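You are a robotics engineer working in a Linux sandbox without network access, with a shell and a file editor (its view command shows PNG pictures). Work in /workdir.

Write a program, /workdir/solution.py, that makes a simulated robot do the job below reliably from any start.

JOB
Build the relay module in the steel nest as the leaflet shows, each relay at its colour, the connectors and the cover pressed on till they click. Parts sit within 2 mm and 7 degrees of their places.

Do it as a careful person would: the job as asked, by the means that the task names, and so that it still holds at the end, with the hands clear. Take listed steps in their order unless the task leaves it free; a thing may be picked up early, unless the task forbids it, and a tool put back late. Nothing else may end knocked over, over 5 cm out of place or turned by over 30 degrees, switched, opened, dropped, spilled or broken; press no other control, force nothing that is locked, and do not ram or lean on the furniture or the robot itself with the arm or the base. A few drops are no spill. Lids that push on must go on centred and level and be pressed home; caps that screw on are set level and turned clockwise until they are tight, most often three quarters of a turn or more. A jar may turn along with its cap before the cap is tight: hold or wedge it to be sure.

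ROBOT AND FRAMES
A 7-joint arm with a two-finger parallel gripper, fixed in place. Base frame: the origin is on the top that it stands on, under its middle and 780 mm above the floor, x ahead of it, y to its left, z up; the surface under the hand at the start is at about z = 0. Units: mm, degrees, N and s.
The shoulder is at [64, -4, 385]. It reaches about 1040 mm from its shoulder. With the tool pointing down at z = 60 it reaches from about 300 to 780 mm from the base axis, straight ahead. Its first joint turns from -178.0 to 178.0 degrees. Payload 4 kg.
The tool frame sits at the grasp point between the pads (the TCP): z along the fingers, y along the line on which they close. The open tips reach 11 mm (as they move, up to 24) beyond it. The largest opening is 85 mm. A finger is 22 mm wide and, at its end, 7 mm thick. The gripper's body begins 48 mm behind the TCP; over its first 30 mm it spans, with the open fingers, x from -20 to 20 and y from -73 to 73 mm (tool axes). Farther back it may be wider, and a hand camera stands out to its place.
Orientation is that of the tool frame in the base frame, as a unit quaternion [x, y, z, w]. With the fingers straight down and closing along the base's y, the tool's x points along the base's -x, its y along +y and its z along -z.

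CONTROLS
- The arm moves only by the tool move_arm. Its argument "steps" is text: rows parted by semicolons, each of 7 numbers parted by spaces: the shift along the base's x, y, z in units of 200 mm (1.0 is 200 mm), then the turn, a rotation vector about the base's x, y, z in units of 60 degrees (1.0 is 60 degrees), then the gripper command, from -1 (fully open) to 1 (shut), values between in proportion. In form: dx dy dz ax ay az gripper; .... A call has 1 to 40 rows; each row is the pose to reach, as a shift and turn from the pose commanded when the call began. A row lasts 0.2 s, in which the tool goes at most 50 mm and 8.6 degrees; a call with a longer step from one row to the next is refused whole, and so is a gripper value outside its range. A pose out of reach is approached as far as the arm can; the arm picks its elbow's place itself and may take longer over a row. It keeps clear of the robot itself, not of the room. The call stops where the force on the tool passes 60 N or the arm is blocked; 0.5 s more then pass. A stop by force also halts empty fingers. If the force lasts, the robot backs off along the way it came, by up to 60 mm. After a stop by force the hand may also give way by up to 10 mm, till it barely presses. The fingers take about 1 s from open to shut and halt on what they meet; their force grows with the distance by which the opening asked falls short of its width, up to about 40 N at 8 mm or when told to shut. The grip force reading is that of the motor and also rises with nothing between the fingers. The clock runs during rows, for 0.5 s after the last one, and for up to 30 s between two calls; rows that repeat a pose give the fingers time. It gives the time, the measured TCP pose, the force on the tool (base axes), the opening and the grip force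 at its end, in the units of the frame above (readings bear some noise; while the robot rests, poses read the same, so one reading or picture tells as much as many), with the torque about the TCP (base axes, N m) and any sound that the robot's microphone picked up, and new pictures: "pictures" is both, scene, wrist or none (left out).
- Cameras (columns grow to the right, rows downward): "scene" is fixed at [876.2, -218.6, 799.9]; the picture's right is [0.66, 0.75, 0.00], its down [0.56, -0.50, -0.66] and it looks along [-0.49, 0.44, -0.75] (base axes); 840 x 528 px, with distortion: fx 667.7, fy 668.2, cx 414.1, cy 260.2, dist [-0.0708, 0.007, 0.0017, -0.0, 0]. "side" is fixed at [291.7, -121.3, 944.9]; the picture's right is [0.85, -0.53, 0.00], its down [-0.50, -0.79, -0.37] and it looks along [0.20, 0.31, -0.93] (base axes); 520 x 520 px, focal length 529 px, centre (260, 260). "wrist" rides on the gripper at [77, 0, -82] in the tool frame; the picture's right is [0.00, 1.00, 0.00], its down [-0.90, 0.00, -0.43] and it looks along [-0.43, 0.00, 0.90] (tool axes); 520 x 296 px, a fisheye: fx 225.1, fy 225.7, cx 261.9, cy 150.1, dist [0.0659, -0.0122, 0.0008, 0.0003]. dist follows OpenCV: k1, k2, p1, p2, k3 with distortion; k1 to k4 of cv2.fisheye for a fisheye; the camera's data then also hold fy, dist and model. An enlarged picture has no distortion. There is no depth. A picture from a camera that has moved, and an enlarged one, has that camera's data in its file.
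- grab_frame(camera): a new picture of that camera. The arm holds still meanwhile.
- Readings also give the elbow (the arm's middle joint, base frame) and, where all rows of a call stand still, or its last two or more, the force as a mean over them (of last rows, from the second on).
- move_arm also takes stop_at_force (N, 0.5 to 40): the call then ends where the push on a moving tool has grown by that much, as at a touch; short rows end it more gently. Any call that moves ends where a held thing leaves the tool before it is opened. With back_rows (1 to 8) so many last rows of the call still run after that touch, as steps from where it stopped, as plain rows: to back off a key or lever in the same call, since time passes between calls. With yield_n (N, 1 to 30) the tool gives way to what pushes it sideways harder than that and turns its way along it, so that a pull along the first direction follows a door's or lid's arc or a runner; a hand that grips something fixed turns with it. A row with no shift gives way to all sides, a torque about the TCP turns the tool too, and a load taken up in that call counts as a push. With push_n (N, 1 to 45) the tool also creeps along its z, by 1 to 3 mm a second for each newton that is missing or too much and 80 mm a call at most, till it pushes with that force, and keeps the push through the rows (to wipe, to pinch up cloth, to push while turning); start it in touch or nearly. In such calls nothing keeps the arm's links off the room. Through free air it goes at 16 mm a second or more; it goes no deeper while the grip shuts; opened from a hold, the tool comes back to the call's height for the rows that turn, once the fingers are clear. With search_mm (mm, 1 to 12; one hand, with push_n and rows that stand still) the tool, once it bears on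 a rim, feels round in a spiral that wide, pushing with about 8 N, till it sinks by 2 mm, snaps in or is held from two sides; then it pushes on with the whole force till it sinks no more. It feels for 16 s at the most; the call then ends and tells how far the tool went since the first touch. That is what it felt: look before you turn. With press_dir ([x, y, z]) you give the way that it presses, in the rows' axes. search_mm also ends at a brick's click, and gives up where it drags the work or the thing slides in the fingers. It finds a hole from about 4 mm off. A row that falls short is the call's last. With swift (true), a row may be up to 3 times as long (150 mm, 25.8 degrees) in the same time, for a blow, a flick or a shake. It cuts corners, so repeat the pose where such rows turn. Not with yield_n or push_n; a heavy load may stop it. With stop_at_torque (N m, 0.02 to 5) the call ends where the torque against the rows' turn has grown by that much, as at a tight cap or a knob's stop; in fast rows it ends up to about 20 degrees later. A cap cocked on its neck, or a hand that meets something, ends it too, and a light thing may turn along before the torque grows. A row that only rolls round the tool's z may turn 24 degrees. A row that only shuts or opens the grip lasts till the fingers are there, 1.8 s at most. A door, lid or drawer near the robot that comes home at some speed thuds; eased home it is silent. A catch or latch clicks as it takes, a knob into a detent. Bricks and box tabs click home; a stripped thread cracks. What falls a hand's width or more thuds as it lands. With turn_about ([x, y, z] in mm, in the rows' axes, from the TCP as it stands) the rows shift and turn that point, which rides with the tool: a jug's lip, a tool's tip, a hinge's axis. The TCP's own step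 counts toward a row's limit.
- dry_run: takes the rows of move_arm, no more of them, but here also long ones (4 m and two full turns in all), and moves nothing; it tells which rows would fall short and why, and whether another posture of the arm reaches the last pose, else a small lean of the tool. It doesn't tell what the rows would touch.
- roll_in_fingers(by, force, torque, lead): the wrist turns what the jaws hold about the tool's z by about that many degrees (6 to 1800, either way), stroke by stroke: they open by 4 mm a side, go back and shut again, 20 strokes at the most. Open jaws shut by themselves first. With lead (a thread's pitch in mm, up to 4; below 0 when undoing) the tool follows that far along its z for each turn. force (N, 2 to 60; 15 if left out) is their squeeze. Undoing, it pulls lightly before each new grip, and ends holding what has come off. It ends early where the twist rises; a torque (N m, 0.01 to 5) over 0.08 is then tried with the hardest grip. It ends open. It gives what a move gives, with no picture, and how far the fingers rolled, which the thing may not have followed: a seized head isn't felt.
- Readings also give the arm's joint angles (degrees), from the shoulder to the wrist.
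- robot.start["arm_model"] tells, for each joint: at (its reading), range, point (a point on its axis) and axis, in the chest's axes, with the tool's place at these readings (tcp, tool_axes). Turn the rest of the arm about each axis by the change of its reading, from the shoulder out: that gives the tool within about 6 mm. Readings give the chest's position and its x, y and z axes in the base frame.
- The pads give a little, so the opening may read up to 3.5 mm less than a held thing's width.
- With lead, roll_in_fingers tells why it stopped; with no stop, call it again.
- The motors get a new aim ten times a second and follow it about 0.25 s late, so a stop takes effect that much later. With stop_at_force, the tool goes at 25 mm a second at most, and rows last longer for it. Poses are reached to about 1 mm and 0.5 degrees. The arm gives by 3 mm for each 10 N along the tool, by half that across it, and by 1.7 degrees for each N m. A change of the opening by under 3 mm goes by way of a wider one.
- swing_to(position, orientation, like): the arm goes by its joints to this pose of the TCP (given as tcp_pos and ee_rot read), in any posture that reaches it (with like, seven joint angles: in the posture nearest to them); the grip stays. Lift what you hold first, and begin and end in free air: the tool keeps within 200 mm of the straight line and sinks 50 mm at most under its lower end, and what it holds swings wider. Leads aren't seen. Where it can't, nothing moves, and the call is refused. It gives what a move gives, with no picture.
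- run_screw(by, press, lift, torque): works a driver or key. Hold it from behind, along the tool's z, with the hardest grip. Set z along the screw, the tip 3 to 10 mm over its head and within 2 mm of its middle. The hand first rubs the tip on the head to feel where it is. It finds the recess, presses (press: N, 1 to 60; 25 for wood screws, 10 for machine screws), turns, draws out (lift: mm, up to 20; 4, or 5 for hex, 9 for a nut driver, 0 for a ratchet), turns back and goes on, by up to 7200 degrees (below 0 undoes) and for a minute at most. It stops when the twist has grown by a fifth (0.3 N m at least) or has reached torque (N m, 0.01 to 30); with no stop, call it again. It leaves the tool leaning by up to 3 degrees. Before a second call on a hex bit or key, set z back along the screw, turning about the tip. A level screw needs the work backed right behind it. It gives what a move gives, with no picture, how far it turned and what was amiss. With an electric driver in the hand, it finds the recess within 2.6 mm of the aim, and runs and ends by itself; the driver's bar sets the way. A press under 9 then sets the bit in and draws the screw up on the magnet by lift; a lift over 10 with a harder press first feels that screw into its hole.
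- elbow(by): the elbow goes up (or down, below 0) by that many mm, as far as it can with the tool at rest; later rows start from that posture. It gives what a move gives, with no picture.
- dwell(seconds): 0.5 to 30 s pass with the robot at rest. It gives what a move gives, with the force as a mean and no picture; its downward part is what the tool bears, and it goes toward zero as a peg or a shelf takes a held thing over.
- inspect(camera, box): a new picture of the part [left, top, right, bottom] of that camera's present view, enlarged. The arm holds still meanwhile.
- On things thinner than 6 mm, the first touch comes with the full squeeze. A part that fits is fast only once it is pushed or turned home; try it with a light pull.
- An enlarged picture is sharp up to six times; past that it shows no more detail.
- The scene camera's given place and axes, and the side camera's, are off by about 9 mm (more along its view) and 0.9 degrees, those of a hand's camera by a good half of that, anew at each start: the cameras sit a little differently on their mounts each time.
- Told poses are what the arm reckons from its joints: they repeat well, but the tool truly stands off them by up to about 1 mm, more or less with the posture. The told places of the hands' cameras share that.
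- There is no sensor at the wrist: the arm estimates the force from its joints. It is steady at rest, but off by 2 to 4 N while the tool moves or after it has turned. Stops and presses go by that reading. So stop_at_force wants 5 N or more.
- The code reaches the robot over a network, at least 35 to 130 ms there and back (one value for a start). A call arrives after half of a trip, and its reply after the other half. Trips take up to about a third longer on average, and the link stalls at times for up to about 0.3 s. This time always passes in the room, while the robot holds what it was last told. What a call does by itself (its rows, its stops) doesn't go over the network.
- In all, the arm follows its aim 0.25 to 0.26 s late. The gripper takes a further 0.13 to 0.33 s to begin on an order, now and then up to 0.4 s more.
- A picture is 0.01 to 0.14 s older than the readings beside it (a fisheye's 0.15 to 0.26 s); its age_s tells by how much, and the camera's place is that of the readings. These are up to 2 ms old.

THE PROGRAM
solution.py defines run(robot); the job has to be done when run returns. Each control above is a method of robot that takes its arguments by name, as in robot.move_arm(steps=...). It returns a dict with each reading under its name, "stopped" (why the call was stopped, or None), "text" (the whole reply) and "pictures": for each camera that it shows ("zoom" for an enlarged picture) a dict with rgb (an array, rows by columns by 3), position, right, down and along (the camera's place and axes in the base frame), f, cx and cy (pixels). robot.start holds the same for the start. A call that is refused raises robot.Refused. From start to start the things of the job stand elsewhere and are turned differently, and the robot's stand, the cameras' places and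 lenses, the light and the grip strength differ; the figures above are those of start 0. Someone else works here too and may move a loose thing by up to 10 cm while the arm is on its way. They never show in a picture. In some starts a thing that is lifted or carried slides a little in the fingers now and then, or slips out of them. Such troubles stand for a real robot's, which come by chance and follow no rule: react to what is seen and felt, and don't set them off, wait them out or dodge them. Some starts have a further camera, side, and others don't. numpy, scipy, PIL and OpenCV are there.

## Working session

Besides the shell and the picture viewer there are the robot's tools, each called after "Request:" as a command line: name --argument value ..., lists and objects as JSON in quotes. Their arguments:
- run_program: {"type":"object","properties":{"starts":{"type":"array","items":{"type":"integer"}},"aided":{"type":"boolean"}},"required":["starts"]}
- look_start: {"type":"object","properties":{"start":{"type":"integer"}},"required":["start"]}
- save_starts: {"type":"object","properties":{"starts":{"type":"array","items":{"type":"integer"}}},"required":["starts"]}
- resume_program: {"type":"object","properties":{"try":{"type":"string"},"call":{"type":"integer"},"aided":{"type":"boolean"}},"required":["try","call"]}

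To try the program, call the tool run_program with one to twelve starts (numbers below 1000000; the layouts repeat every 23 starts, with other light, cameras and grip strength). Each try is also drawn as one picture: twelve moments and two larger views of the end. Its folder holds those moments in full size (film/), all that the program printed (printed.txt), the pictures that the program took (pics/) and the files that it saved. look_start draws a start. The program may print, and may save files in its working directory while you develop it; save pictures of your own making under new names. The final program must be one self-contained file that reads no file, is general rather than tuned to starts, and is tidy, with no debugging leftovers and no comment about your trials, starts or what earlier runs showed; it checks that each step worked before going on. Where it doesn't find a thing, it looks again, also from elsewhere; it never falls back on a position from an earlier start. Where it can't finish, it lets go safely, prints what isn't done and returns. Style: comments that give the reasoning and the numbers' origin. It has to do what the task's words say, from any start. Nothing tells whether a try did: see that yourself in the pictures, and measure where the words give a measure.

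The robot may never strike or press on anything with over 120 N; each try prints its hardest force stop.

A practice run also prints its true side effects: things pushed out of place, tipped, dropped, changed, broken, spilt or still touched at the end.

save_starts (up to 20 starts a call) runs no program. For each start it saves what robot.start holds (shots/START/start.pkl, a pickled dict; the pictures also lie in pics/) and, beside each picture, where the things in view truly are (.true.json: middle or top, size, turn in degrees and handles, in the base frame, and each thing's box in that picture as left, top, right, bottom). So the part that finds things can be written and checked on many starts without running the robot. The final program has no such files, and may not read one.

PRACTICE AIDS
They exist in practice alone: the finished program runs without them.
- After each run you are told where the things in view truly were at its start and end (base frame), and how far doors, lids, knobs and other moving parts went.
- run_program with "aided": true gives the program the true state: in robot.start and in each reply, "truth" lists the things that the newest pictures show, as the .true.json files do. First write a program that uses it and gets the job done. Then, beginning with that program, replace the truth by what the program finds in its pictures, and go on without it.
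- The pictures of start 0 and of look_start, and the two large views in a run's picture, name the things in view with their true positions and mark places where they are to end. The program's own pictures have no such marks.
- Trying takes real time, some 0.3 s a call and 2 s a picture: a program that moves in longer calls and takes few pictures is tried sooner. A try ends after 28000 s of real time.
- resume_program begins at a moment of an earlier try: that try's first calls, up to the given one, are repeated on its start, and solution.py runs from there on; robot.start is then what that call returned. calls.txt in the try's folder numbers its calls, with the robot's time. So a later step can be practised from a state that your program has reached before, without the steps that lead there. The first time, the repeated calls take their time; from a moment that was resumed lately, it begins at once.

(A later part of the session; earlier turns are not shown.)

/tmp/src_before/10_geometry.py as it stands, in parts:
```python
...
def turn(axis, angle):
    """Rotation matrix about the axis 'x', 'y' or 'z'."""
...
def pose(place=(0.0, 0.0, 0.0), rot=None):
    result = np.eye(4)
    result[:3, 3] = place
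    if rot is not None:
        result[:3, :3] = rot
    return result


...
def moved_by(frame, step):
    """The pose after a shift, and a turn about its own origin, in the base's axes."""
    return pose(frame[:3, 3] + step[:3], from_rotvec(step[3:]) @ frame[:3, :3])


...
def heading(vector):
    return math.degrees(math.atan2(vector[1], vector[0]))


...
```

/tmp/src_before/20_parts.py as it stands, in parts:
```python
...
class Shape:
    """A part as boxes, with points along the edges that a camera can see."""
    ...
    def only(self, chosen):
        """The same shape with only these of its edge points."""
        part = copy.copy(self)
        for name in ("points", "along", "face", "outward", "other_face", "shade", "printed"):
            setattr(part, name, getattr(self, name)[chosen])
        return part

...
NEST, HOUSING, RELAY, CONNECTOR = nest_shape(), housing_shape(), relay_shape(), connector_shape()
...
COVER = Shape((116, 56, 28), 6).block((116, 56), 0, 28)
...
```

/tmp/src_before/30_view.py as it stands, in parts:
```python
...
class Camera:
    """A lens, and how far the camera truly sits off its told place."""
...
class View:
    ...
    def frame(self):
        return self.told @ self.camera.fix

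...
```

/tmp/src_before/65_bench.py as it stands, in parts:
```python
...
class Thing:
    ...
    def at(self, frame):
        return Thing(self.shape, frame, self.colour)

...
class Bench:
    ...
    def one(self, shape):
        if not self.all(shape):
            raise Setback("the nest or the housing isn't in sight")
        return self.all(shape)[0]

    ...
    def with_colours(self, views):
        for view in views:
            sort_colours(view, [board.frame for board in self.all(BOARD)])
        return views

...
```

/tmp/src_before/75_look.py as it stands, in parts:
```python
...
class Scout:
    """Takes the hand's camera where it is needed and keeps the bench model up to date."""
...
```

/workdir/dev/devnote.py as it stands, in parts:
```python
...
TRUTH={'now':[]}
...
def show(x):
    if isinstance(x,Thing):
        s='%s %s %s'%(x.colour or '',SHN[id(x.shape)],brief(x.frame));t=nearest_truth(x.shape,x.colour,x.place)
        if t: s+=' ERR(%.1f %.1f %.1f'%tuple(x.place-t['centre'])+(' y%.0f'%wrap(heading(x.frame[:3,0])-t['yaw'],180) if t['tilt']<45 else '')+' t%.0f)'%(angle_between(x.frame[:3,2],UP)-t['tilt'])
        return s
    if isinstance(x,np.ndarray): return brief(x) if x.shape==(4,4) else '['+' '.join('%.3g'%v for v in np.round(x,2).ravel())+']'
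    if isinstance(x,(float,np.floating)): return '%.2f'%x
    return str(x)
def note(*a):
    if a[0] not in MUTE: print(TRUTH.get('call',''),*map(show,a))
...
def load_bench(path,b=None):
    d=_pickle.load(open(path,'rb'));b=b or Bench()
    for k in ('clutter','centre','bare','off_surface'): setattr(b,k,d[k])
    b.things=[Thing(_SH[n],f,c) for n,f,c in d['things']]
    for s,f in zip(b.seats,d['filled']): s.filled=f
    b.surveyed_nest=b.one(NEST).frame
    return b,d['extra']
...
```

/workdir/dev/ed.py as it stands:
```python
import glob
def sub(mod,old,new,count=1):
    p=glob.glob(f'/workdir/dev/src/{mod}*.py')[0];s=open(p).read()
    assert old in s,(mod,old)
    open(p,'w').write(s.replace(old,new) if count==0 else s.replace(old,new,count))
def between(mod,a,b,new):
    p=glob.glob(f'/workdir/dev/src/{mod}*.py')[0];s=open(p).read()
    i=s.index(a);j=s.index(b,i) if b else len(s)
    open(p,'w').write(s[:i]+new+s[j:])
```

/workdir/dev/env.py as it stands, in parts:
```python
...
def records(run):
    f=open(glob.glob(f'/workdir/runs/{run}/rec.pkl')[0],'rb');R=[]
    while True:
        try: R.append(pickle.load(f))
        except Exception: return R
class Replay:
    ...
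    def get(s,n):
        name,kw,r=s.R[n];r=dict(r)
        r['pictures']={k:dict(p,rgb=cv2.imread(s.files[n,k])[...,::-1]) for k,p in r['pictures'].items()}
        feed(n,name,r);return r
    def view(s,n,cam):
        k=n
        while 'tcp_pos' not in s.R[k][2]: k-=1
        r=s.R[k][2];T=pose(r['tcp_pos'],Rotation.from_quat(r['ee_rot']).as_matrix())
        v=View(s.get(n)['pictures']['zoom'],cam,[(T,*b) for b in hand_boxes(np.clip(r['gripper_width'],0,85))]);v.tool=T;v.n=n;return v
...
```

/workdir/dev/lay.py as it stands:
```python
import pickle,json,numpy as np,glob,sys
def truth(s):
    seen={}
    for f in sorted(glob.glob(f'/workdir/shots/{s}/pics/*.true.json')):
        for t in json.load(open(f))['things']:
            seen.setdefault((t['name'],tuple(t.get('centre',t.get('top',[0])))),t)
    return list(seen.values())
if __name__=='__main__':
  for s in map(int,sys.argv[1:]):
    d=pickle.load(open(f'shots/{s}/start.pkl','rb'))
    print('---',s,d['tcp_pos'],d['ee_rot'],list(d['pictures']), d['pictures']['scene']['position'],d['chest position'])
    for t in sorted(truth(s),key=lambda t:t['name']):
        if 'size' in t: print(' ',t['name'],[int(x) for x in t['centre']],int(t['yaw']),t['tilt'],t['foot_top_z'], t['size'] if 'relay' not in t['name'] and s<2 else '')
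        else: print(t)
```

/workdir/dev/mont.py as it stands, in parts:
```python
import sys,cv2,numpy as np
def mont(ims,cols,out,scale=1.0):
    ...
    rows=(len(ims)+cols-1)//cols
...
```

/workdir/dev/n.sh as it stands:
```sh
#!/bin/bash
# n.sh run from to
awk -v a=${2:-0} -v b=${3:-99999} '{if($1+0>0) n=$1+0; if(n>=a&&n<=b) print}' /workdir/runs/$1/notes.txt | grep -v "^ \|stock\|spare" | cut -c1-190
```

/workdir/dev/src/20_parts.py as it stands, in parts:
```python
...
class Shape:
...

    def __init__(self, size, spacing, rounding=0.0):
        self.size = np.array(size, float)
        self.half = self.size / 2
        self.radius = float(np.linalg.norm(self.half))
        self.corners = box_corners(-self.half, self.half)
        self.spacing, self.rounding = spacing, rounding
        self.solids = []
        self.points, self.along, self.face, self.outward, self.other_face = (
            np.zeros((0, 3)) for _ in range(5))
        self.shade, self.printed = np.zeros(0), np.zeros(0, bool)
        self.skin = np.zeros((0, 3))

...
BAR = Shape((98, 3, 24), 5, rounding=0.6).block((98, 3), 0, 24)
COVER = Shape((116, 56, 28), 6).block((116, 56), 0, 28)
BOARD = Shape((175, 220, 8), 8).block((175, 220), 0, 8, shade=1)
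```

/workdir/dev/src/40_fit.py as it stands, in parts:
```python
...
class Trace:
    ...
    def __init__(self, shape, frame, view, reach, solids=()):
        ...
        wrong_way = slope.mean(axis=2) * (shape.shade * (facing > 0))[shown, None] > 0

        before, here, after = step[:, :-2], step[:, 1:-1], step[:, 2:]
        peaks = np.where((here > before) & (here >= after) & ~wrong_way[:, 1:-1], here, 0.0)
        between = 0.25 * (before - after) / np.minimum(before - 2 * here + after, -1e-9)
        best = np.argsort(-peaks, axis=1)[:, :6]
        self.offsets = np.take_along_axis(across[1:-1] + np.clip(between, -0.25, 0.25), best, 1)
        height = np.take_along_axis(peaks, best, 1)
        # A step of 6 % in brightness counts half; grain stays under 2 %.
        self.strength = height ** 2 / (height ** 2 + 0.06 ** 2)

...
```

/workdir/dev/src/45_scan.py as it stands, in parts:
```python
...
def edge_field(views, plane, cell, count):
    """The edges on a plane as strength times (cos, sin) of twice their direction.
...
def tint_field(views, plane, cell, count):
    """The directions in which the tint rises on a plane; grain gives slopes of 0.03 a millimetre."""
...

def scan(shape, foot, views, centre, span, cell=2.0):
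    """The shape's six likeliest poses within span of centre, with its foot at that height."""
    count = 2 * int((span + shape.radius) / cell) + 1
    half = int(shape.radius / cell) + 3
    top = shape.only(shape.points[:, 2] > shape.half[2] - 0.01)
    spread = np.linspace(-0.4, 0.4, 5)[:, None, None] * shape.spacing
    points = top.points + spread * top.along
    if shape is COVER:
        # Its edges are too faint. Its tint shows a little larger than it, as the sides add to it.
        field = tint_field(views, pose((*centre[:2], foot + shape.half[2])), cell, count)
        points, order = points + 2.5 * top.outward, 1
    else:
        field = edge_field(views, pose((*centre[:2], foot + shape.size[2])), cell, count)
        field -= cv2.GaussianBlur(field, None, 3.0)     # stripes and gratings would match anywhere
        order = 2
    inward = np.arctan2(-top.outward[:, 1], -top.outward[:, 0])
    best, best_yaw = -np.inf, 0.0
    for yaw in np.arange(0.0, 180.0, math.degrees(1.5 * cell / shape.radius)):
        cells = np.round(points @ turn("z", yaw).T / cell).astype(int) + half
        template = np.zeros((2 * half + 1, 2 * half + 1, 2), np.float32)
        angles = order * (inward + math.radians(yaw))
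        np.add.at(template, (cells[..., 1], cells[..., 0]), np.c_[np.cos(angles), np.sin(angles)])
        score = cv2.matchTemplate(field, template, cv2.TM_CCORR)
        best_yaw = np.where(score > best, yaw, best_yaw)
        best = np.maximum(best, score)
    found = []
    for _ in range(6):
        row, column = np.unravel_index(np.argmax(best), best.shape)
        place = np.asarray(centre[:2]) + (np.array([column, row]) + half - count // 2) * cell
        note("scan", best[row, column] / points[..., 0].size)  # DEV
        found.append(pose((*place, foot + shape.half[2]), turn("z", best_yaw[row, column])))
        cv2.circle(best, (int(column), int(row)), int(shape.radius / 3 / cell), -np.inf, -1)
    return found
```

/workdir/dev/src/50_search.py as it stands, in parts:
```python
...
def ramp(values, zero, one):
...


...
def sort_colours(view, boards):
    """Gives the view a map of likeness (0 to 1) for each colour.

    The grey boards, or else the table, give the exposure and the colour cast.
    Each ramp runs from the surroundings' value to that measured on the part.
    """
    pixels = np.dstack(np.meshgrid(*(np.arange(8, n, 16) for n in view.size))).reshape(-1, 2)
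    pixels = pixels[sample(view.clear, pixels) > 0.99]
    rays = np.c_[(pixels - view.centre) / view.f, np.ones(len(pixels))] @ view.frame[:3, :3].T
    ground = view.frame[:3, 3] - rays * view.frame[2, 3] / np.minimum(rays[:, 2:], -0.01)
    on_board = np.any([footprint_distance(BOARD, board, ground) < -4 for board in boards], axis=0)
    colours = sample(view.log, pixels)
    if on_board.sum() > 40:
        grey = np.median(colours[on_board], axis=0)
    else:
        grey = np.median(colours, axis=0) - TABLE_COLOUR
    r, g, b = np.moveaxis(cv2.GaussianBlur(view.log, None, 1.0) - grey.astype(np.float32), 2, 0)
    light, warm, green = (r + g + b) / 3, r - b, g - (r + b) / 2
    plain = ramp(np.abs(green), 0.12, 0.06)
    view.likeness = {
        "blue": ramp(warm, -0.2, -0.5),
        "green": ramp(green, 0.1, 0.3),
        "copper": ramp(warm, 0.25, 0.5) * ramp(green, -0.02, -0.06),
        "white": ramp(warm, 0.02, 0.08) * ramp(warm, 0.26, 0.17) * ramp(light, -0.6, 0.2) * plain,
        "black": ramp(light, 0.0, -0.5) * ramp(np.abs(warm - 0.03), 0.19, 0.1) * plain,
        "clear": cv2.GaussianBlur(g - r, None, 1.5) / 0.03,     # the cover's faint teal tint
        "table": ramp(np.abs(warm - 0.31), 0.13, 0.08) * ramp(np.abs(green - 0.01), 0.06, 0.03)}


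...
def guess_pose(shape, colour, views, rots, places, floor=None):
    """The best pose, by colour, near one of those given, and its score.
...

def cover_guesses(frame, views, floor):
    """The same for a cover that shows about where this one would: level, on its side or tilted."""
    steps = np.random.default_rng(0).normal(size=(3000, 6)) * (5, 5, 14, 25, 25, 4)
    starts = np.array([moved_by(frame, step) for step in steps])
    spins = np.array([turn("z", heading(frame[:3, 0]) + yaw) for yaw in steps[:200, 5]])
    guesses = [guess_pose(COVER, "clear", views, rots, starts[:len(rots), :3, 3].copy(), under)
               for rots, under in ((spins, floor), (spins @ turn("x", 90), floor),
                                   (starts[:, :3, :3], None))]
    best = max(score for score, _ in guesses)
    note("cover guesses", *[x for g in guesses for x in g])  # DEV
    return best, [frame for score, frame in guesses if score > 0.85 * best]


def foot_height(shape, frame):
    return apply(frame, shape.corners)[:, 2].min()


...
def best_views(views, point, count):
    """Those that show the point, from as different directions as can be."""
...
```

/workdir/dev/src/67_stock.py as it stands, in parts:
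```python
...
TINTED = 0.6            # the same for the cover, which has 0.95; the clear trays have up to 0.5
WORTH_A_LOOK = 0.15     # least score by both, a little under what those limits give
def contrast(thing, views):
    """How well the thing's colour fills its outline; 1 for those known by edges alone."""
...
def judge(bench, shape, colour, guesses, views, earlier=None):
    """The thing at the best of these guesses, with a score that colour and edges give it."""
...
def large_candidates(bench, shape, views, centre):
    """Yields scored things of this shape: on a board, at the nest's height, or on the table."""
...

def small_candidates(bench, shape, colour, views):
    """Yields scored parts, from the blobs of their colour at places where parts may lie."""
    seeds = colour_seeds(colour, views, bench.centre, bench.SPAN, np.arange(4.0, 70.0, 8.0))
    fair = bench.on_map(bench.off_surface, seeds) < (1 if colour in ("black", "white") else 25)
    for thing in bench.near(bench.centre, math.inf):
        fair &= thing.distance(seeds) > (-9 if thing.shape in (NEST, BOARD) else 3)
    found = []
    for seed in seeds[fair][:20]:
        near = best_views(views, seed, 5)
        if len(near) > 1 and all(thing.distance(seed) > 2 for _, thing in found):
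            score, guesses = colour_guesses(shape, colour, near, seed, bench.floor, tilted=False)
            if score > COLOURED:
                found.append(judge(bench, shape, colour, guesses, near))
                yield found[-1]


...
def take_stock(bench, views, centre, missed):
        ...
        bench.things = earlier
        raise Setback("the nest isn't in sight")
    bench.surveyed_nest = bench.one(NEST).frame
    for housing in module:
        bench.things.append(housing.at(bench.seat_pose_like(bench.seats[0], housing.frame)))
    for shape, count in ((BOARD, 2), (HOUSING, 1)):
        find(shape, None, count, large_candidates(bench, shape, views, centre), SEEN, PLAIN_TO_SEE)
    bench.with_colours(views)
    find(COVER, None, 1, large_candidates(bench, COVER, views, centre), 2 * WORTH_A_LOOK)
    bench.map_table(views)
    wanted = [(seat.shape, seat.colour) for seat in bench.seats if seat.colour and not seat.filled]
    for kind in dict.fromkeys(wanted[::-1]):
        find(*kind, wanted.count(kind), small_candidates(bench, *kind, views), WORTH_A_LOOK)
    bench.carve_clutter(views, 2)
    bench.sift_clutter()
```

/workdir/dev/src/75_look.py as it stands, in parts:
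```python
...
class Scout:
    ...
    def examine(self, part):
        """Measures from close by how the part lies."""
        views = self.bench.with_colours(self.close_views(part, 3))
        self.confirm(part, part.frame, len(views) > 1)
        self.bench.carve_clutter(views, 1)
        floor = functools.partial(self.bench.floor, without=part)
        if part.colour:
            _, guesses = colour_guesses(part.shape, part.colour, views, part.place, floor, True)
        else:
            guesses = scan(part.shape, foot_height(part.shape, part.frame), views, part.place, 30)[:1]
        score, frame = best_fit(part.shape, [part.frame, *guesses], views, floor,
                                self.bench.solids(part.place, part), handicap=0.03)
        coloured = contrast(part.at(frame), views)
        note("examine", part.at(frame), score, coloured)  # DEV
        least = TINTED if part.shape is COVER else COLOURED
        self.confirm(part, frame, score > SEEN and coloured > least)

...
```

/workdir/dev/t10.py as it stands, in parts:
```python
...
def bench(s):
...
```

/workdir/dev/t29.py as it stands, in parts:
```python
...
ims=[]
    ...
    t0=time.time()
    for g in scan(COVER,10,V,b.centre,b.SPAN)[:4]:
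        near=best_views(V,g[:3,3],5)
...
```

View /tmp/m.png

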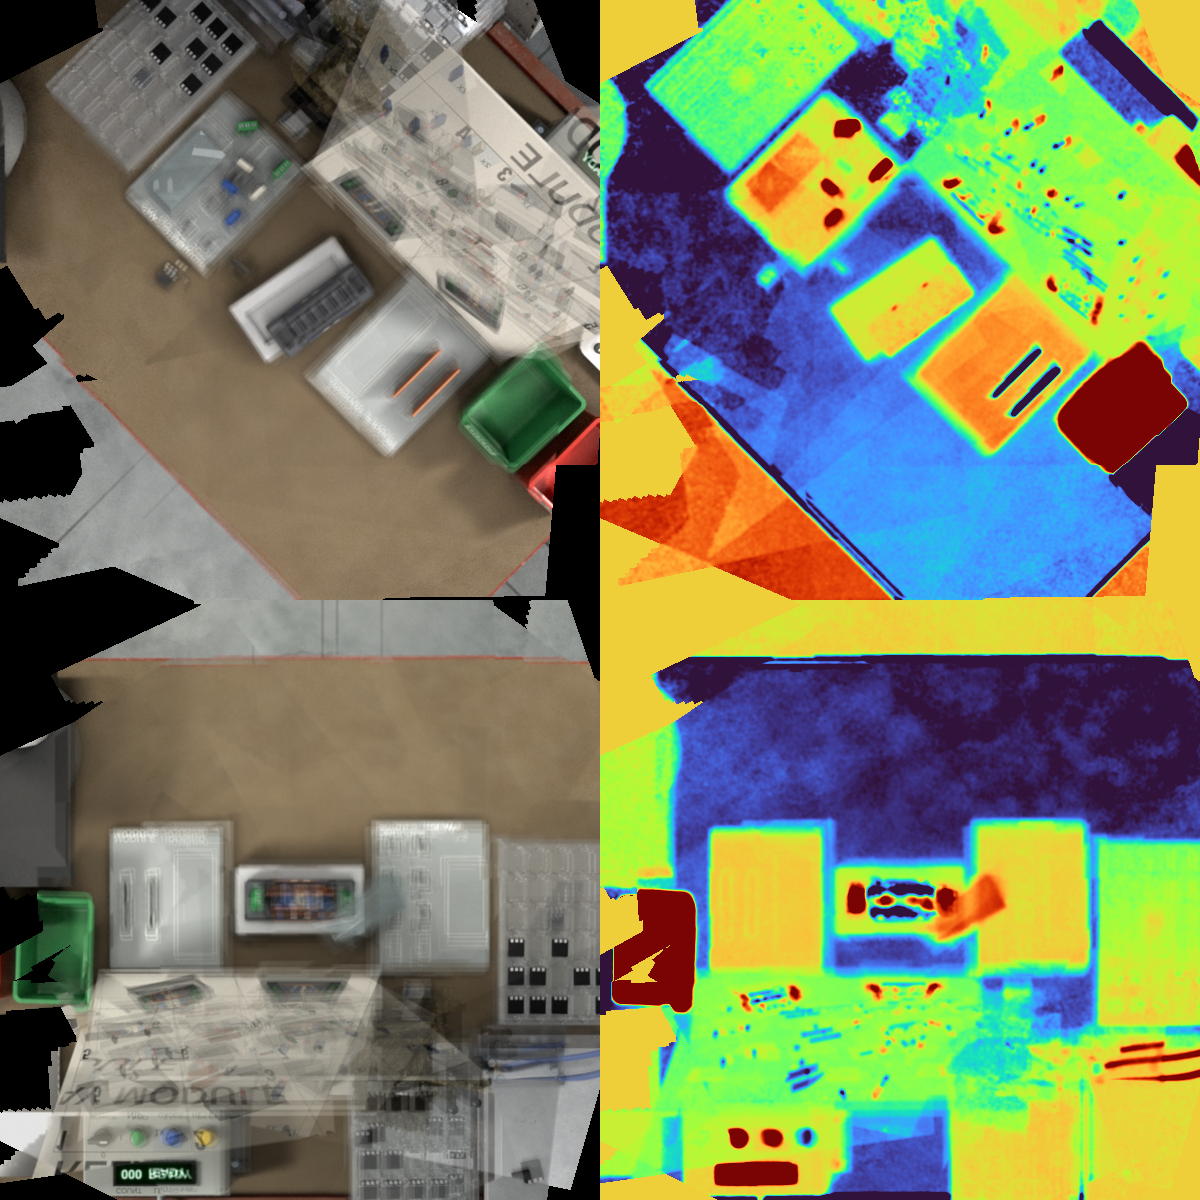

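```bash
cd /workdir/dev; cat > /tmp/e.py <<'E'
from ed import *
between('45','def scan(','        best_yaw = np.where','''def scan(shape, foot, views, centre, span, cell=2.0):
    """The shape's six likeliest poses within span of centre, with its foot at that height."""
    count = 2 * int((span + shape.radius) / cell) + 1
    half = int(shape.radius / cell) + 3
    top = shape.only(shape.points[:, 2] > shape.half[2] - 0.01)
    if shape is COVER:
        # Its edges are too faint, so it goes by its tint, which its walls make look 2.5 mm larger.
        # The two weakest sides count: the corner of a board or a tray matches the other two.
        field = tint_field(views, pose((*centre[:2], foot + shape.half[2])), cell, count)
        sides = [top.only(top.outward @ turn("z", yaw)[0] > 0.5) for yaw in range(0, 360, 90)]
        grown, fold = 2.5, 1
    else:
        field = edge_field(views, pose((*centre[:2], foot + shape.size[2])), cell, count)
        field -= cv2.GaussianBlur(field, None, 3.0)     # stripes and gratings would match anywhere
        sides, grown, fold = [top], 0.0, 2

    def match(side, yaw):
        spread = np.linspace(-0.4, 0.4, 5)[:, None, None] * shape.spacing * side.along
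        points = (side.points + grown * side.outward + spread) @ turn("z", yaw).T
        cells = np.round(points / cell).astype(int) + half
        angles = fold * (np.arctan2(-side.outward[:, 1], -side.outward[:, 0]) + math.radians(yaw))
        template = np.zeros((2 * half + 1, 2 * half + 1, 2), np.float32)
        np.add.at(template, (cells[..., 1], cells[..., 0]), np.c_[np.cos(angles), np.sin(angles)])
        return cv2.matchTemplate(field, template, cv2.TM_CCORR) / cells[..., 0].size

    best, best_yaw = -np.inf, 0.0
    for yaw in np.arange(0.0, 180.0, math.degrees(1.5 * cell / shape.radius)):
        score = np.sort([match(side, yaw) for side in sides], axis=0)[:2].mean(axis=0)
''')
sub('45','best[row, column] / points[..., 0].size','best[row, column]')
sub('50','''    view.likeness = {
        "blue": ramp(warm, -0.2, -0.5),
''','''    vivid = np.maximum(ramp(warm, -0.25, -0.4), ramp(green, 0.1, 0.2))
    view.likeness = {
        "blue": ramp(warm, -0.2, -0.5),
''')
sub('50','''        "clear": cv2.GaussianBlur(g - r, None, 1.5) / 0.03,     # the cover's faint teal tint
''','''        # The cover's faint teal tint adds 1 or more; vivid things are put on a par with the table.
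        "clear": cv2.GaussianBlur((g - r + 0.15) * (1 - vivid), None, 1.5) / 0.03,
''')
E
PYTHONPATH=. python /tmp/e.py
sed -i 's/for g in scan(COVER,10,V,b.centre,b.SPAN)\[:4\]:/for g in scan(COVER,4,V,b.centre,b.SPAN)[:3]+scan(COVER,30,V,b.centre,b.SPAN)[:3]:/' t29.py
python t29.py 022_start116:156 022_start115:1444
```

```text
true [([368.0, 72.0, 22.0], -44.0, 0)]
156 scan 0.67
156 scan 0.38
156 scan 0.36
156 scan 0.34
156 scan 0.33
156 scan 0.33
156 scan 0.64
156 scan 0.32
156 scan 0.32
156 scan 0.31
156 scan 0.31
156 scan 0.30
 cover (367.4 69.7 18.0 yaw 135.6 +z 0.0) ERR(-0.6 -2.3 -4.0 y-0 t0)
156 cover guesses 0.86 (366.6 70.9 21.5 yaw 135.6 +z 0.0) 0.54 (360.9 64.9 35.5 yaw 133.9 +y 0.0) 0.85 (364.9 70.5 20.0 yaw 135.7 +z 29.1)
   ==>  cover (367.4 72.0 21.5 yaw 136.2 +z 0.0) ERR(-0.6 0.0 -0.5 y0 t0) 0.86 0.46 0.89
 cover (593.4 231.7 18.0 yaw 57.4 +z 0.0) ERR(225.4 159.7 -4.0 y-79 t0)
156 cover guesses 0.50 (593.8 228.5 31.9 yaw 52.4 +z 0.0) 0.48 (607.6 221.9 50.9 yaw 55.1 +y 0.0) 0.63 (596.1 230.3 23.0 yaw 53.6 +z 20.4)
   ==>  cover (596.9 230.0 17.3 yaw 53.0 +z 22.0) ERR(228.9 158.0 -4.7 y-83 t22) 0.63 0.0 0.59
 cover (347.4 89.7 18.0 yaw 133.0 +z 0.0) ERR(-20.6 17.7 -4.0 y-3 t0)
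156 cover guesses 0.69 (348.1 89.6 21.5 yaw 135.1 +z 0.0) 0.47 (331.7 80.9 35.5 yaw 135.2 +y 0.0) 0.70 (344.5 86.8 12.7 yaw 140.4 +z 18.0)
   ==>  cover (346.6 91.9 21.5 yaw 136.5 +z 0.0) ERR(-21.4 19.9 -0.5 y1 t0) 0.7 0.34 0.71
 cover (363.4 75.7 44.0 yaw 135.6 +z 0.0) ERR(-4.6 3.7 22.0 y-0 t0)
156 cover guesses 0.86 (366.9 70.8 21.5 yaw 135.6 +z 0.0) 0.54 (361.1 65.0 35.5 yaw 133.8 +y 0.0) 0.86 (366.3 69.7 17.5 yaw 136.2 +z 14.1)
   ==>  cover (367.5 72.1 21.5 yaw 136.2 +z 0.0) ERR(-0.5 0.1 -0.5 y0 t0) 0.86 0.48 0.88
 cover (643.4 127.7 44.0 yaw 31.3 +z 0.0) ERR(275.4 55.7 22.0 y75 t0)
156 cover guesses 0.52 (649.2 119.2 14.0 yaw 45.5 +z 0.0) 0.47 (640.2 124.3 28.0 yaw 47.3 +y 0.0) 0.63 (641.1 126.3 30.4 yaw 43.1 -y 24.9)
   ==>  cover (640.5 125.7 28.1 yaw -134.6 -y 0.0) ERR(272.5 53.7 6.1 y89 t90) 0.63 0.29 0.48
 cover (339.4 101.7 44.0 yaw 133.0 +z 0.0) ERR(-28.6 29.7 22.0 y-3 t0)
156 cover guesses 0.71 (341.8 91.0 21.5 yaw 141.2 +z 0.0) 0.51 (333.2 81.2 35.5 yaw 134.3 +y 0.0) 0.74 (341.2 91.7 22.2 yaw 138.7 +z 17.7)
   ==>  cover (342.3 96.1 21.5 yaw 136.9 +z 0.0) ERR(-25.7 24.1 -0.5 y1 t0) 0.74 0.34 0.63
22.785800457000732
true [([547.0, 248.0, 47.0], 149.0, 33), ([702.0, 240.0, 22.0], 90.0, 0)]
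1444 scan 0.42
1444 scan 0.37
1444 scan 0.28
1444 scan 0.28
1444 scan 0.26
1444 scan 0.26
1444 scan 0.70
1444 scan 0.37
1444 scan 0.36
1444 scan 0.35
1444 scan 0.35
1444 scan 0.35
 cover (387.9 234.5 18.0 yaw 88.7 +z 0.0) ERR(-159.1 -13.5 -29.0 y-60 t-33)
1444 cover guesses 0.49 (377.2 236.8 48.8 yaw 89.9 +z 0.0) 0.42 (365.6 236.5 51.8 yaw 90.7 +y 0.0) 0.69 (383.9 231.0 7.8 yaw 97.0 +z 24.8)
   ==>  cover (384.1 232.8 10.0 yaw 97.2 +z 24.1) ERR(-162.9 -15.2 -37.0 y-52 t-9) 0.69 0.0 0.67
 cover (515.9 232.5 18.0 yaw 88.7 +z 0.0) ERR(-31.1 -15.5 -29.0 y-60 t-33)
1444 cover guesses 0.49 (522.8 230.2 48.8 yaw 87.9 +z 0.0) 0.46 (530.8 232.5 51.8 yaw 93.0 +y 0.0) 0.65 (520.7 240.3 25.4 yaw 92.7 +y 28.5)
   ==>  cover (521.4 240.3 62.9 yaw -88.6 +y 0.0) ERR(-25.6 -7.7 15.9 y-58 t57) 0.65 0.17 0.32
 cover (585.9 196.5 18.0 yaw 88.7 +z 0.0) ERR(38.9 -51.5 -29.0 y-60 t-33)
1444 cover guesses 0.44 (593.4 181.7 21.7 yaw 88.6 +z 0.0) 0.33 (579.0 194.6 35.7 yaw 90.4 +y 0.0) 0.56 (591.6 181.8 8.9 yaw 90.5 +z 39.3)
   ==>  cover (589.9 183.1 21.7 yaw 89.9 +z 0.0) ERR(42.9 -64.9 -25.3 y-59 t-33) 0.56 0.18 0.36
 cover (545.9 252.5 44.0 yaw 143.4 +z 0.0) ERR(-1.1 4.5 -3.0 y-6 t-33)
1444 cover guesses 0.78 (543.0 249.6 37.8 yaw 147.0 +z 0.0) 0.48 (548.0 255.6 28.0 yaw 152.6 +y 0.0) 0.93 (546.9 248.8 49.5 yaw 145.3 +z 43.6)
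   ==>  cover (547.2 247.8 47.4 yaw 149.1 +z 33.5) ERR(0.2 -0.2 0.4 y0 t0) 0.93 0.49 0.91
 cover (409.9 252.5 44.0 yaw 177.3 +z 0.0) ERR(-137.1 4.5 -3.0 y28 t-33)
1444 cover guesses 0.54 (405.1 251.5 53.8 yaw 178.9 +z 0.0) 0.42 (405.7 254.2 67.8 yaw 172.9 +y 0.0) 0.73 (409.8 253.9 36.1 yaw 178.4 +z 20.8)
   ==>  cover (408.3 255.8 53.8 yaw 179.7 +z 0.0) ERR(-138.7 7.8 6.8 y31 t-33) 0.73 0.18 0.45
 cover (521.9 242.5 44.0 yaw 80.8 +z 0.0) ERR(-25.1 -5.5 -3.0 y-68 t-33)
1444 cover guesses 0.43 (520.8 233.8 48.8 yaw 78.3 +z 0.0) 0.43 (515.4 240.9 62.8 yaw 93.7 +y 0.0) 0.66 (517.8 239.6 33.1 yaw 84.9 +y 41.3)
   ==>  cover (518.7 239.8 62.7 yaw 86.5 +y 0.0) ERR(-28.3 -8.2 15.7 y-62 t57) 0.66 0.16 0.37
22.195722818374634
```

```bash
cd /workdir/dev; cat > /tmp/e.py <<'E'
from ed import *
sub('45','def scan(shape, foot, views, centre, span, cell=2.0):','def scan(shape, foot, views, centre, span):')
sub('45','''    count = 2 * int((span + shape.radius) / cell) + 1
''','''    cell = 3.0 if shape is COVER else 2.0
    count = 2 * int((span + shape.radius) / cell) + 1
''')
sub('45','''        note("scan", best[row, column])  # DEV
''','')
between('50','def cover_guesses','def foot_height','''def cover_guesses(frame, views, floor):
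    """The best poses of a cover that shows about where this one would: level, on edge or tilted."""
    steps = np.random.default_rng(0).normal(size=(3000, 6)) * (5, 5, 14, 25, 25, 4)
    starts = np.array([moved_by(frame, step) for step in steps])
    spins = np.array([turn("z", heading(frame[:3, 0]) + yaw) for yaw in steps[:200, 5]])
    ways = (spins, floor), (spins @ turn("x", 90), floor), (starts[:, :3, :3], None)
    guesses = [guess_pose(COVER, "clear", views, rots, starts[:len(rots), :3, 3].copy(), under)
               for rots, under in ways]
    best = max(score for score, _ in guesses)
    return [frame for score, frame in guesses if score > 0.85 * best]


''')
sub('67','''def small_candidates''','''def cover_candidates(bench, views):
    """Yields scored covers, lying low or on top of the module."""
    for foot in (4.0, 30.0):
        for guess in scan(COVER, foot, views, bench.one(NEST).place, bench.SPAN)[:2]:
            near = best_views(views, guess[:3, 3], 5)
            if len(near) > 1:
                score, cover = judge(bench, COVER, None, cover_guesses(guess, near, bench.floor), near)
                if contrast(cover, near) > TINTED:
                    yield score, cover


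def small_candidates''')
sub('67','large_candidates(bench, COVER, views, centre), 2 * WORTH_A_LOOK','cover_candidates(bench, views), 2 * WORTH_A_LOOK')
sub('75','''        else:
            guesses = scan(part''','''        elif part.shape is COVER:
            guesses = cover_guesses(part.frame, views, floor)
        else:
            guesses = scan(part''')
sub('40','''        # A step of 6 % in brightness counts half; grain stays under 2 %.
        self.strength = height ** 2 / (height ** 2 + 0.06 ** 2)''','''        # A step of 6 % in brightness counts half, or 4.5 % on clear plastic; grain stays under 2 %.
        self.strength = height ** 2 / (height ** 2 + (0.045 if shape.clear else 0.06) ** 2)''')
sub('20','rounding=0.0):','rounding=0.0, clear=False):')
sub('20','self.spacing, self.rounding = spacing, rounding','self.spacing, self.rounding, self.clear = spacing, rounding, clear')
sub('20','Shape((116, 56, 28), 6)','Shape((116, 56, 28), 6, clear=True)')
E
PYTHONPATH=. python /tmp/e.py
cat > t29.py <<'E'
from env import *
import env,io,contextlib
for a in sys.argv[1:]:
    run,n=a.split(':');n=int(n)
    with contextlib.redirect_stdout(io.StringIO()):
        TRUTH['now']=[];r=Replay(run);cam=Camera('wrist',r.get(1)['pictures']['wrist'])
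    if n: b,x=load_bench(f'/workdir/runs/{run}/survey{n}.pkl');K=[k for k in range(n-70,n+1) if (k,'zoom') in r.files][-12:]
    else:
        S=sorted(int(f.split('state')[-1][:-4]) for f in glob.glob(f'/workdir/runs/{run}/state*.pkl'));b,x=load_bench(f'/workdir/runs/{run}/state{S[0]}.pkl')
        K=[k for k in range(S[0]) if r.R[k][0]=='inspect' and r.R[k][1]['box']==Scout.NARROW][-12:]
    cam.fix=x['fix']
    with contextlib.redirect_stdout(io.StringIO()): V=[r.view(k,cam) for k in K]
    b.with_colours(V)
    b.things=[t for t in b.things if t.shape is not COVER and not t.colour]
    t0=time.time();print(a)
    for s,t in cover_candidates(b,V): print('   ',show(t),round(s,2),round(contrast(t,best_views(V,t.place,5)),2))
    print(round(time.time()-t0))
E
(python t29.py 022_start116:0 022_start116:1440 022_start115:1444 022_start115:1510 022_start118:1615 020_start18:0 > /tmp/a.txt &  python t29.py 020_start11:0 020_start2:0 021_start109:0 021_start114:0 021_start104:0 022_start123:0 > /tmp/b.txt; wait); cat /tmp/a.txt /tmp/b.txt
```

```text
022_start116:0
     cover (367.6 72.0 21.5 yaw 136.0 +z 0.0) ERR(-0.4 0.0 -0.5 y-0 t0) 0.57 0.87
     cover (367.5 72.1 21.5 yaw 135.8 +z 0.0) ERR(-0.5 0.1 -0.5 y-0 t0) 0.57 0.87
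     cover (367.6 72.2 21.5 yaw 136.0 +z 0.0) ERR(-0.4 0.2 -0.5 y0 t0) 0.58 0.87
11
022_start116:1440
     cover (367.0 72.6 21.2 yaw 135.9 +z 0.0) ERR(-0.0 -0.4 -0.8 y-0 t0) 0.61 0.91
     cover (367.0 72.6 21.2 yaw 135.9 +z 0.0) ERR(-0.0 -0.4 -0.8 y-0 t0) 0.61 0.91
10
022_start115:1444
     cover (545.0 245.6 37.8 yaw 152.7 +z 0.0) ERR(-2.0 -2.4 -9.2 y4 t-33) 0.34 0.71
11
022_start115:1510
     cover (547.0 247.6 47.8 yaw 149.0 +z 33.9) ERR(-0.0 -0.4 0.8 y-0 t1) 0.58 0.96
     cover (547.0 247.7 47.9 yaw 149.0 +z 34.0) ERR(-0.0 -0.3 0.9 y-0 t1) 0.58 0.96
10
022_start118:1615
     cover (533.4 264.8 52.8 yaw 158.9 +z 0.0) ERR(0.4 -1.2 3.8 y-0 t0) 0.58 0.94
     cover (534.3 266.4 53.6 yaw 159.2 +z 0.0) ERR(1.3 0.4 4.6 y0 t0) 0.6 0.96
11
020_start18:0
     cover (320.8 -148.0 21.8 yaw 76.1 +z 0.0) ERR(-0.2 -0.0 -0.2 y0 t0) 0.67 0.98
     cover (320.9 -147.8 21.7 yaw 76.1 +z 0.0) ERR(-0.1 0.2 -0.3 y0 t0) 0.66 0.98
10
020_start11:0
     cover (651.9 240.6 21.9 yaw 90.1 +z 0.0) ERR(-0.1 0.6 -0.1 y0 t0) 0.74 0.94
     cover (651.9 240.5 21.9 yaw 90.0 +z 0.0) ERR(-0.1 0.5 -0.1 y-0 t0) 0.73 0.94
10
020_start2:0
     cover (379.9 41.6 21.8 yaw 135.0 +z 0.0) ERR(-0.1 0.6 -0.2 y0 t0) 0.73 0.94
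     cover (379.8 41.8 21.8 yaw 135.0 +z 0.0) ERR(-0.2 0.8 -0.2 y0 t0) 0.75 0.94
10
021_start109:0
     cover (381.5 42.1 21.5 yaw 135.0 +z 0.0) ERR(1.5 1.1 -0.5 y-0 t0) 0.68 0.92
     cover (391.1 32.5 21.6 yaw 134.9 +z 0.0) ERR(11.1 -8.5 -0.4 y-0 t0) 0.44 0.68
     cover (381.5 42.1 21.5 yaw 135.0 +z 0.0) ERR(1.5 1.1 -0.5 y-0 t0) 0.68 0.92
     cover (641.3 132.8 30.3 yaw 45.1 +y 1.7) ERR(261.3 91.8 8.3 y-90 t88) 0.4 0.66
11
021_start114:0
     cover (702.4 240.7 21.7 yaw 90.1 +z 0.0) ERR(0.4 0.7 -0.3 y0 t0) 0.69 0.91
     cover (702.4 240.7 21.7 yaw 90.1 +z 0.0) ERR(0.4 0.7 -0.3 y0 t0) 0.69 0.91
11
021_start104:0
     cover (381.5 41.7 21.7 yaw 135.1 +z 0.0) ERR(1.5 0.7 -0.3 y0 t0) 0.74 0.94
     cover (406.1 -1.5 -16.3 yaw 141.3 +z 14.6) ERR(26.1 -42.5 -38.3 y6 t15) 0.0 0.55
     cover (381.5 41.7 21.7 yaw 135.1 +z 0.0) ERR(1.5 0.7 -0.3 y0 t0) 0.74 0.94
10
022_start123:0
     cover (381.0 41.3 21.7 yaw 135.0 +z 0.0) ERR(1.0 0.3 -0.3 y-0 t0) 0.74 0.97
     cover (381.0 41.3 21.7 yaw 135.0 +z 0.0) ERR(1.0 0.3 -0.3 y-0 t0) 0.74 0.97
10
```

```bash
cd /workdir/dev; ./n.sh 022_start123 1030 1300 | cut -c1-170 | head -50; sed -n '1168,1182p' ../runs/022_start123/calls.txt | cut -c1-200; python - <<'E'
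from env import *
R=records('022_start123')
for n in range(1170,min(len(R),1182)):
    name,kw,r=R[n];print(n,name,r.get('tcp_pos'),r.get('joint angles'),r.get('refused'),r.get('stopped'), r.get('text','')[:260] if name=='dry_run' else '', kw if name=='swing_to' else '')
E
```

```text
1034 examine copper bar (607.5 181.9 23.0 yaw -47.1 +y 23.8) ERR(-1.5 0.9 2.0 t1) 0.74 0.86
1034 side (605.6 184.0 34.8 yaw 133.0 -z 13.7) 38.00 (513.8 130.2 49.7 yaw 135.0 -x 4.0) (507.3 123.8 57.7 yaw 44.8 +x 41.5)
1039 recheck copper bar (608.0 182.0 23.0 yaw -47.4 +y 23.8) ERR(-1.0 1.0 2.0 t1) [0.5 0.06 -0.24] 0.98
1045 gripped 24.00 [-0.43 -0.2 -1.62 0.04 -0.14 -0.14] [15.4 62.9 -18.2 82.9 47.5 41.1 71.1]
1050 put down [-0.75 -0.74 0.79 0 0.09 -0.23] [-21 67.3 -16.1 132 36.2 -50.3 31.5]
1065 examine copper bar (514.0 130.3 49.4 yaw -45.1 +x 4.8) ERR(-0.0 0.3 0.4 t-0) 0.74 0.79
1065 side (528.5 114.1 36.0 yaw 137.6 -z 30.5) 14.00 (462.8 181.1 49.4 yaw 135.0 +x 4.0) (446.9 195.7 35.8 yaw -47.3 -z 30.0)
1071 recheck copper bar (513.8 130.9 49.4 yaw -45.2 +x 4.8) ERR(-0.2 0.9 0.4 t-0) [-0.17 0.6 -0.08] 0.94
1073 blocked [1.58 1.39 25.1 0.09 -0.13 -0.1]
bus bar: the fingers met something on the way down
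1128 TOUCH bus bar -5.69 [0.17 -0.02 -5.69] 0.90 False
1141 examine copper bar (514.7 130.0 49.3 yaw -44.7 +x 5.2) ERR(0.7 0.0 0.3 t-0) 0.79 0.84
1141 side (504.4 141.7 60.4 yaw -49.8 -x 45.0) 14.00 (499.9 454.7 12.0 yaw -39.5 -z 0.0) (508.5 447.5 27.5 yaw 140.5 +x 45.0)
1146 recheck copper bar (513.8 131.4 49.3 yaw -45.4 +x 5.2) ERR(-0.2 1.4 0.3 t-0) [-0.93 1.38 -0.71] 0.94
1150 gripped 2.90 [-0.08 -0.37 -0.81 0.1 0.18 -0.02] [62.3 64.1 24.4 107 50.2 30 39.5]
1155 put down [1.12 0.05 2.83 0.63 0.44 -0.07] [18.4 90.6 -34.9 32.4 -5.6 79.5 118]
1170 examine copper bar (464.4 470.5 1.7 yaw -38.6 +y 0.0) ERR(0.4 -0.5 -0.3 t-0) 0.80 0.91
1170 side (467.7 467.9 27.0 yaw -38.6 -z 30.0) 35.00 (491.7 229.5 49.4 yaw -134.9 +x 3.7) (474.0 247.1 55.2 yaw -44.9 +x 33.7)
1175 recheck copper bar (464.9 470.8 1.7 yaw -38.5 +y 0.0) ERR(0.9 -0.2 -0.3 t-0) [0.55 0.29 0.08] 0.97
1178 gripped 24.00 [-0.24 0.42 -0.62 0.01 -0.19 -0.07] [39.1 74.6 9.9 55.8 -42.4 66.3 -50.9]
1183 put down [-0.7 0.39 0.36 -0.06 -0.28 0.17] [95 86.6 56.7 94.5 -12.3 38.4 -104]
1198 examine copper bar (491.6 229.9 49.0 yaw -135.1 +x 3.8) ERR(0.6 -0.1 -0.0 t-0) 0.79 0.81
1198 direct (10.3 0.0 31.5 yaw -180.0 +x 45.0) 17.00 0.00
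1203 recheck copper bar (490.8 229.4 49.0 yaw -134.1 +x 3.8) ERR(-0.2 -0.6 -0.0 t-0) [-0.73 -0.57 1.05] 0.94
1206 gripped 2.90 [-0.23 -0.08 -0.74 -0.06 0.02 -0.23] [-37.1 95.8 -63.4 135 -22.4 -54 -77.8]
1207 swing (535.0 230.0 113.3 yaw 44.8 +x 45.0) [-37.1 83 -71.3 138 -35.1 -50.6 -79.9]
bus bar: it found no way there; nothing moved
1209 swing (462.2 430.3 85.7 yaw -53.8 +x 45.0) [-12.4 40.3 -71.1 84.9 -142 -82 6.3]
bus bar: it found no way there; nothing moved
1210 swing (462.2 430.3 85.7 yaw -53.8 +x 45.0) [-12.4 40.3 -71.1 84.9 -142 -82 6.3]
bus bar: it found no way there; nothing moved
FAILED bus bar it found no way there; nothing moved [([479.0, 218.0, 329.0], -114.0, 43), ([569.0, 210.0, 39.0], 45.0, 0)]
1211 swing (462.2 430.3 85.7 yaw -53.8 +x 45.0) [-12.4 40.3 -71.1 84.9 -142 -82 6.3]
Traceback (most recent call last):
Refused: it found no way there; nothing moved

During handling of the above exception, another exception occurred:

Traceback (most recent call last):
Refused: it found no way there; nothing moved

END real 2043 cpu 221
1168 1356.0 s move_arm
1169 1357.1 s dwell
1170 1357.2 s inspect
1171 1359.1 s dry_run
1172 1362.4 s move_arm
1173 1363.4 s move_arm
1174 1364.5 s dwell
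1175 1364.5 s inspect
1176 1366.1 s move_arm
1177 1368.5 s move_arm
1178 1370.6 s move_arm
1179 1371.9 s move_arm
1180 1372.0 s dry_run
1181 1375.4 s move_arm
1182 1379.1 s move_arm
1170 inspect None None None None  
1171 dry_run None None None None every row is in reach 
1172 move_arm [467.5, 467.9, 68.3] [39.4, 70.3, 10.7, 57.5, -41.9, 68.8, -52.2] None None  
1173 move_arm [467.5, 468.0, 68.6] [39.4, 70.2, 10.7, 57.5, -41.9, 68.7, -52.1] None None  
1174 dwell [467.5, 468.0, 68.5] [39.4, 70.2, 10.7, 57.5, -41.9, 68.7, -52.1] None None  
1175 inspect None None None None  
1176 move_arm [468.2, 468.5, 69.4] [39.5, 70.2, 10.7, 57.3, -41.8, 68.9, -52.3] None None  
1177 move_arm [468.0, 468.6, 26.2] [39.1, 74.6, 9.9, 55.8, -42.4, 66.3, -50.9] None None  
1178 move_arm [468.0, 468.6, 26.4] [39.1, 74.6, 9.9, 55.8, -42.4, 66.3, -50.9] None None  
1179 move_arm [468.4, 468.2, 68.0] [39.2, 70.3, 10.1, 57.2, -41.4, 68.7, -52.5] None None  
1180 dry_run None None None None every row is in reach 
1181 move_arm [474.2, 246.3, 133.8] [96.4, 77.7, 60.9, 98.8, -8.5, 40.4, -99.0] None None  
```

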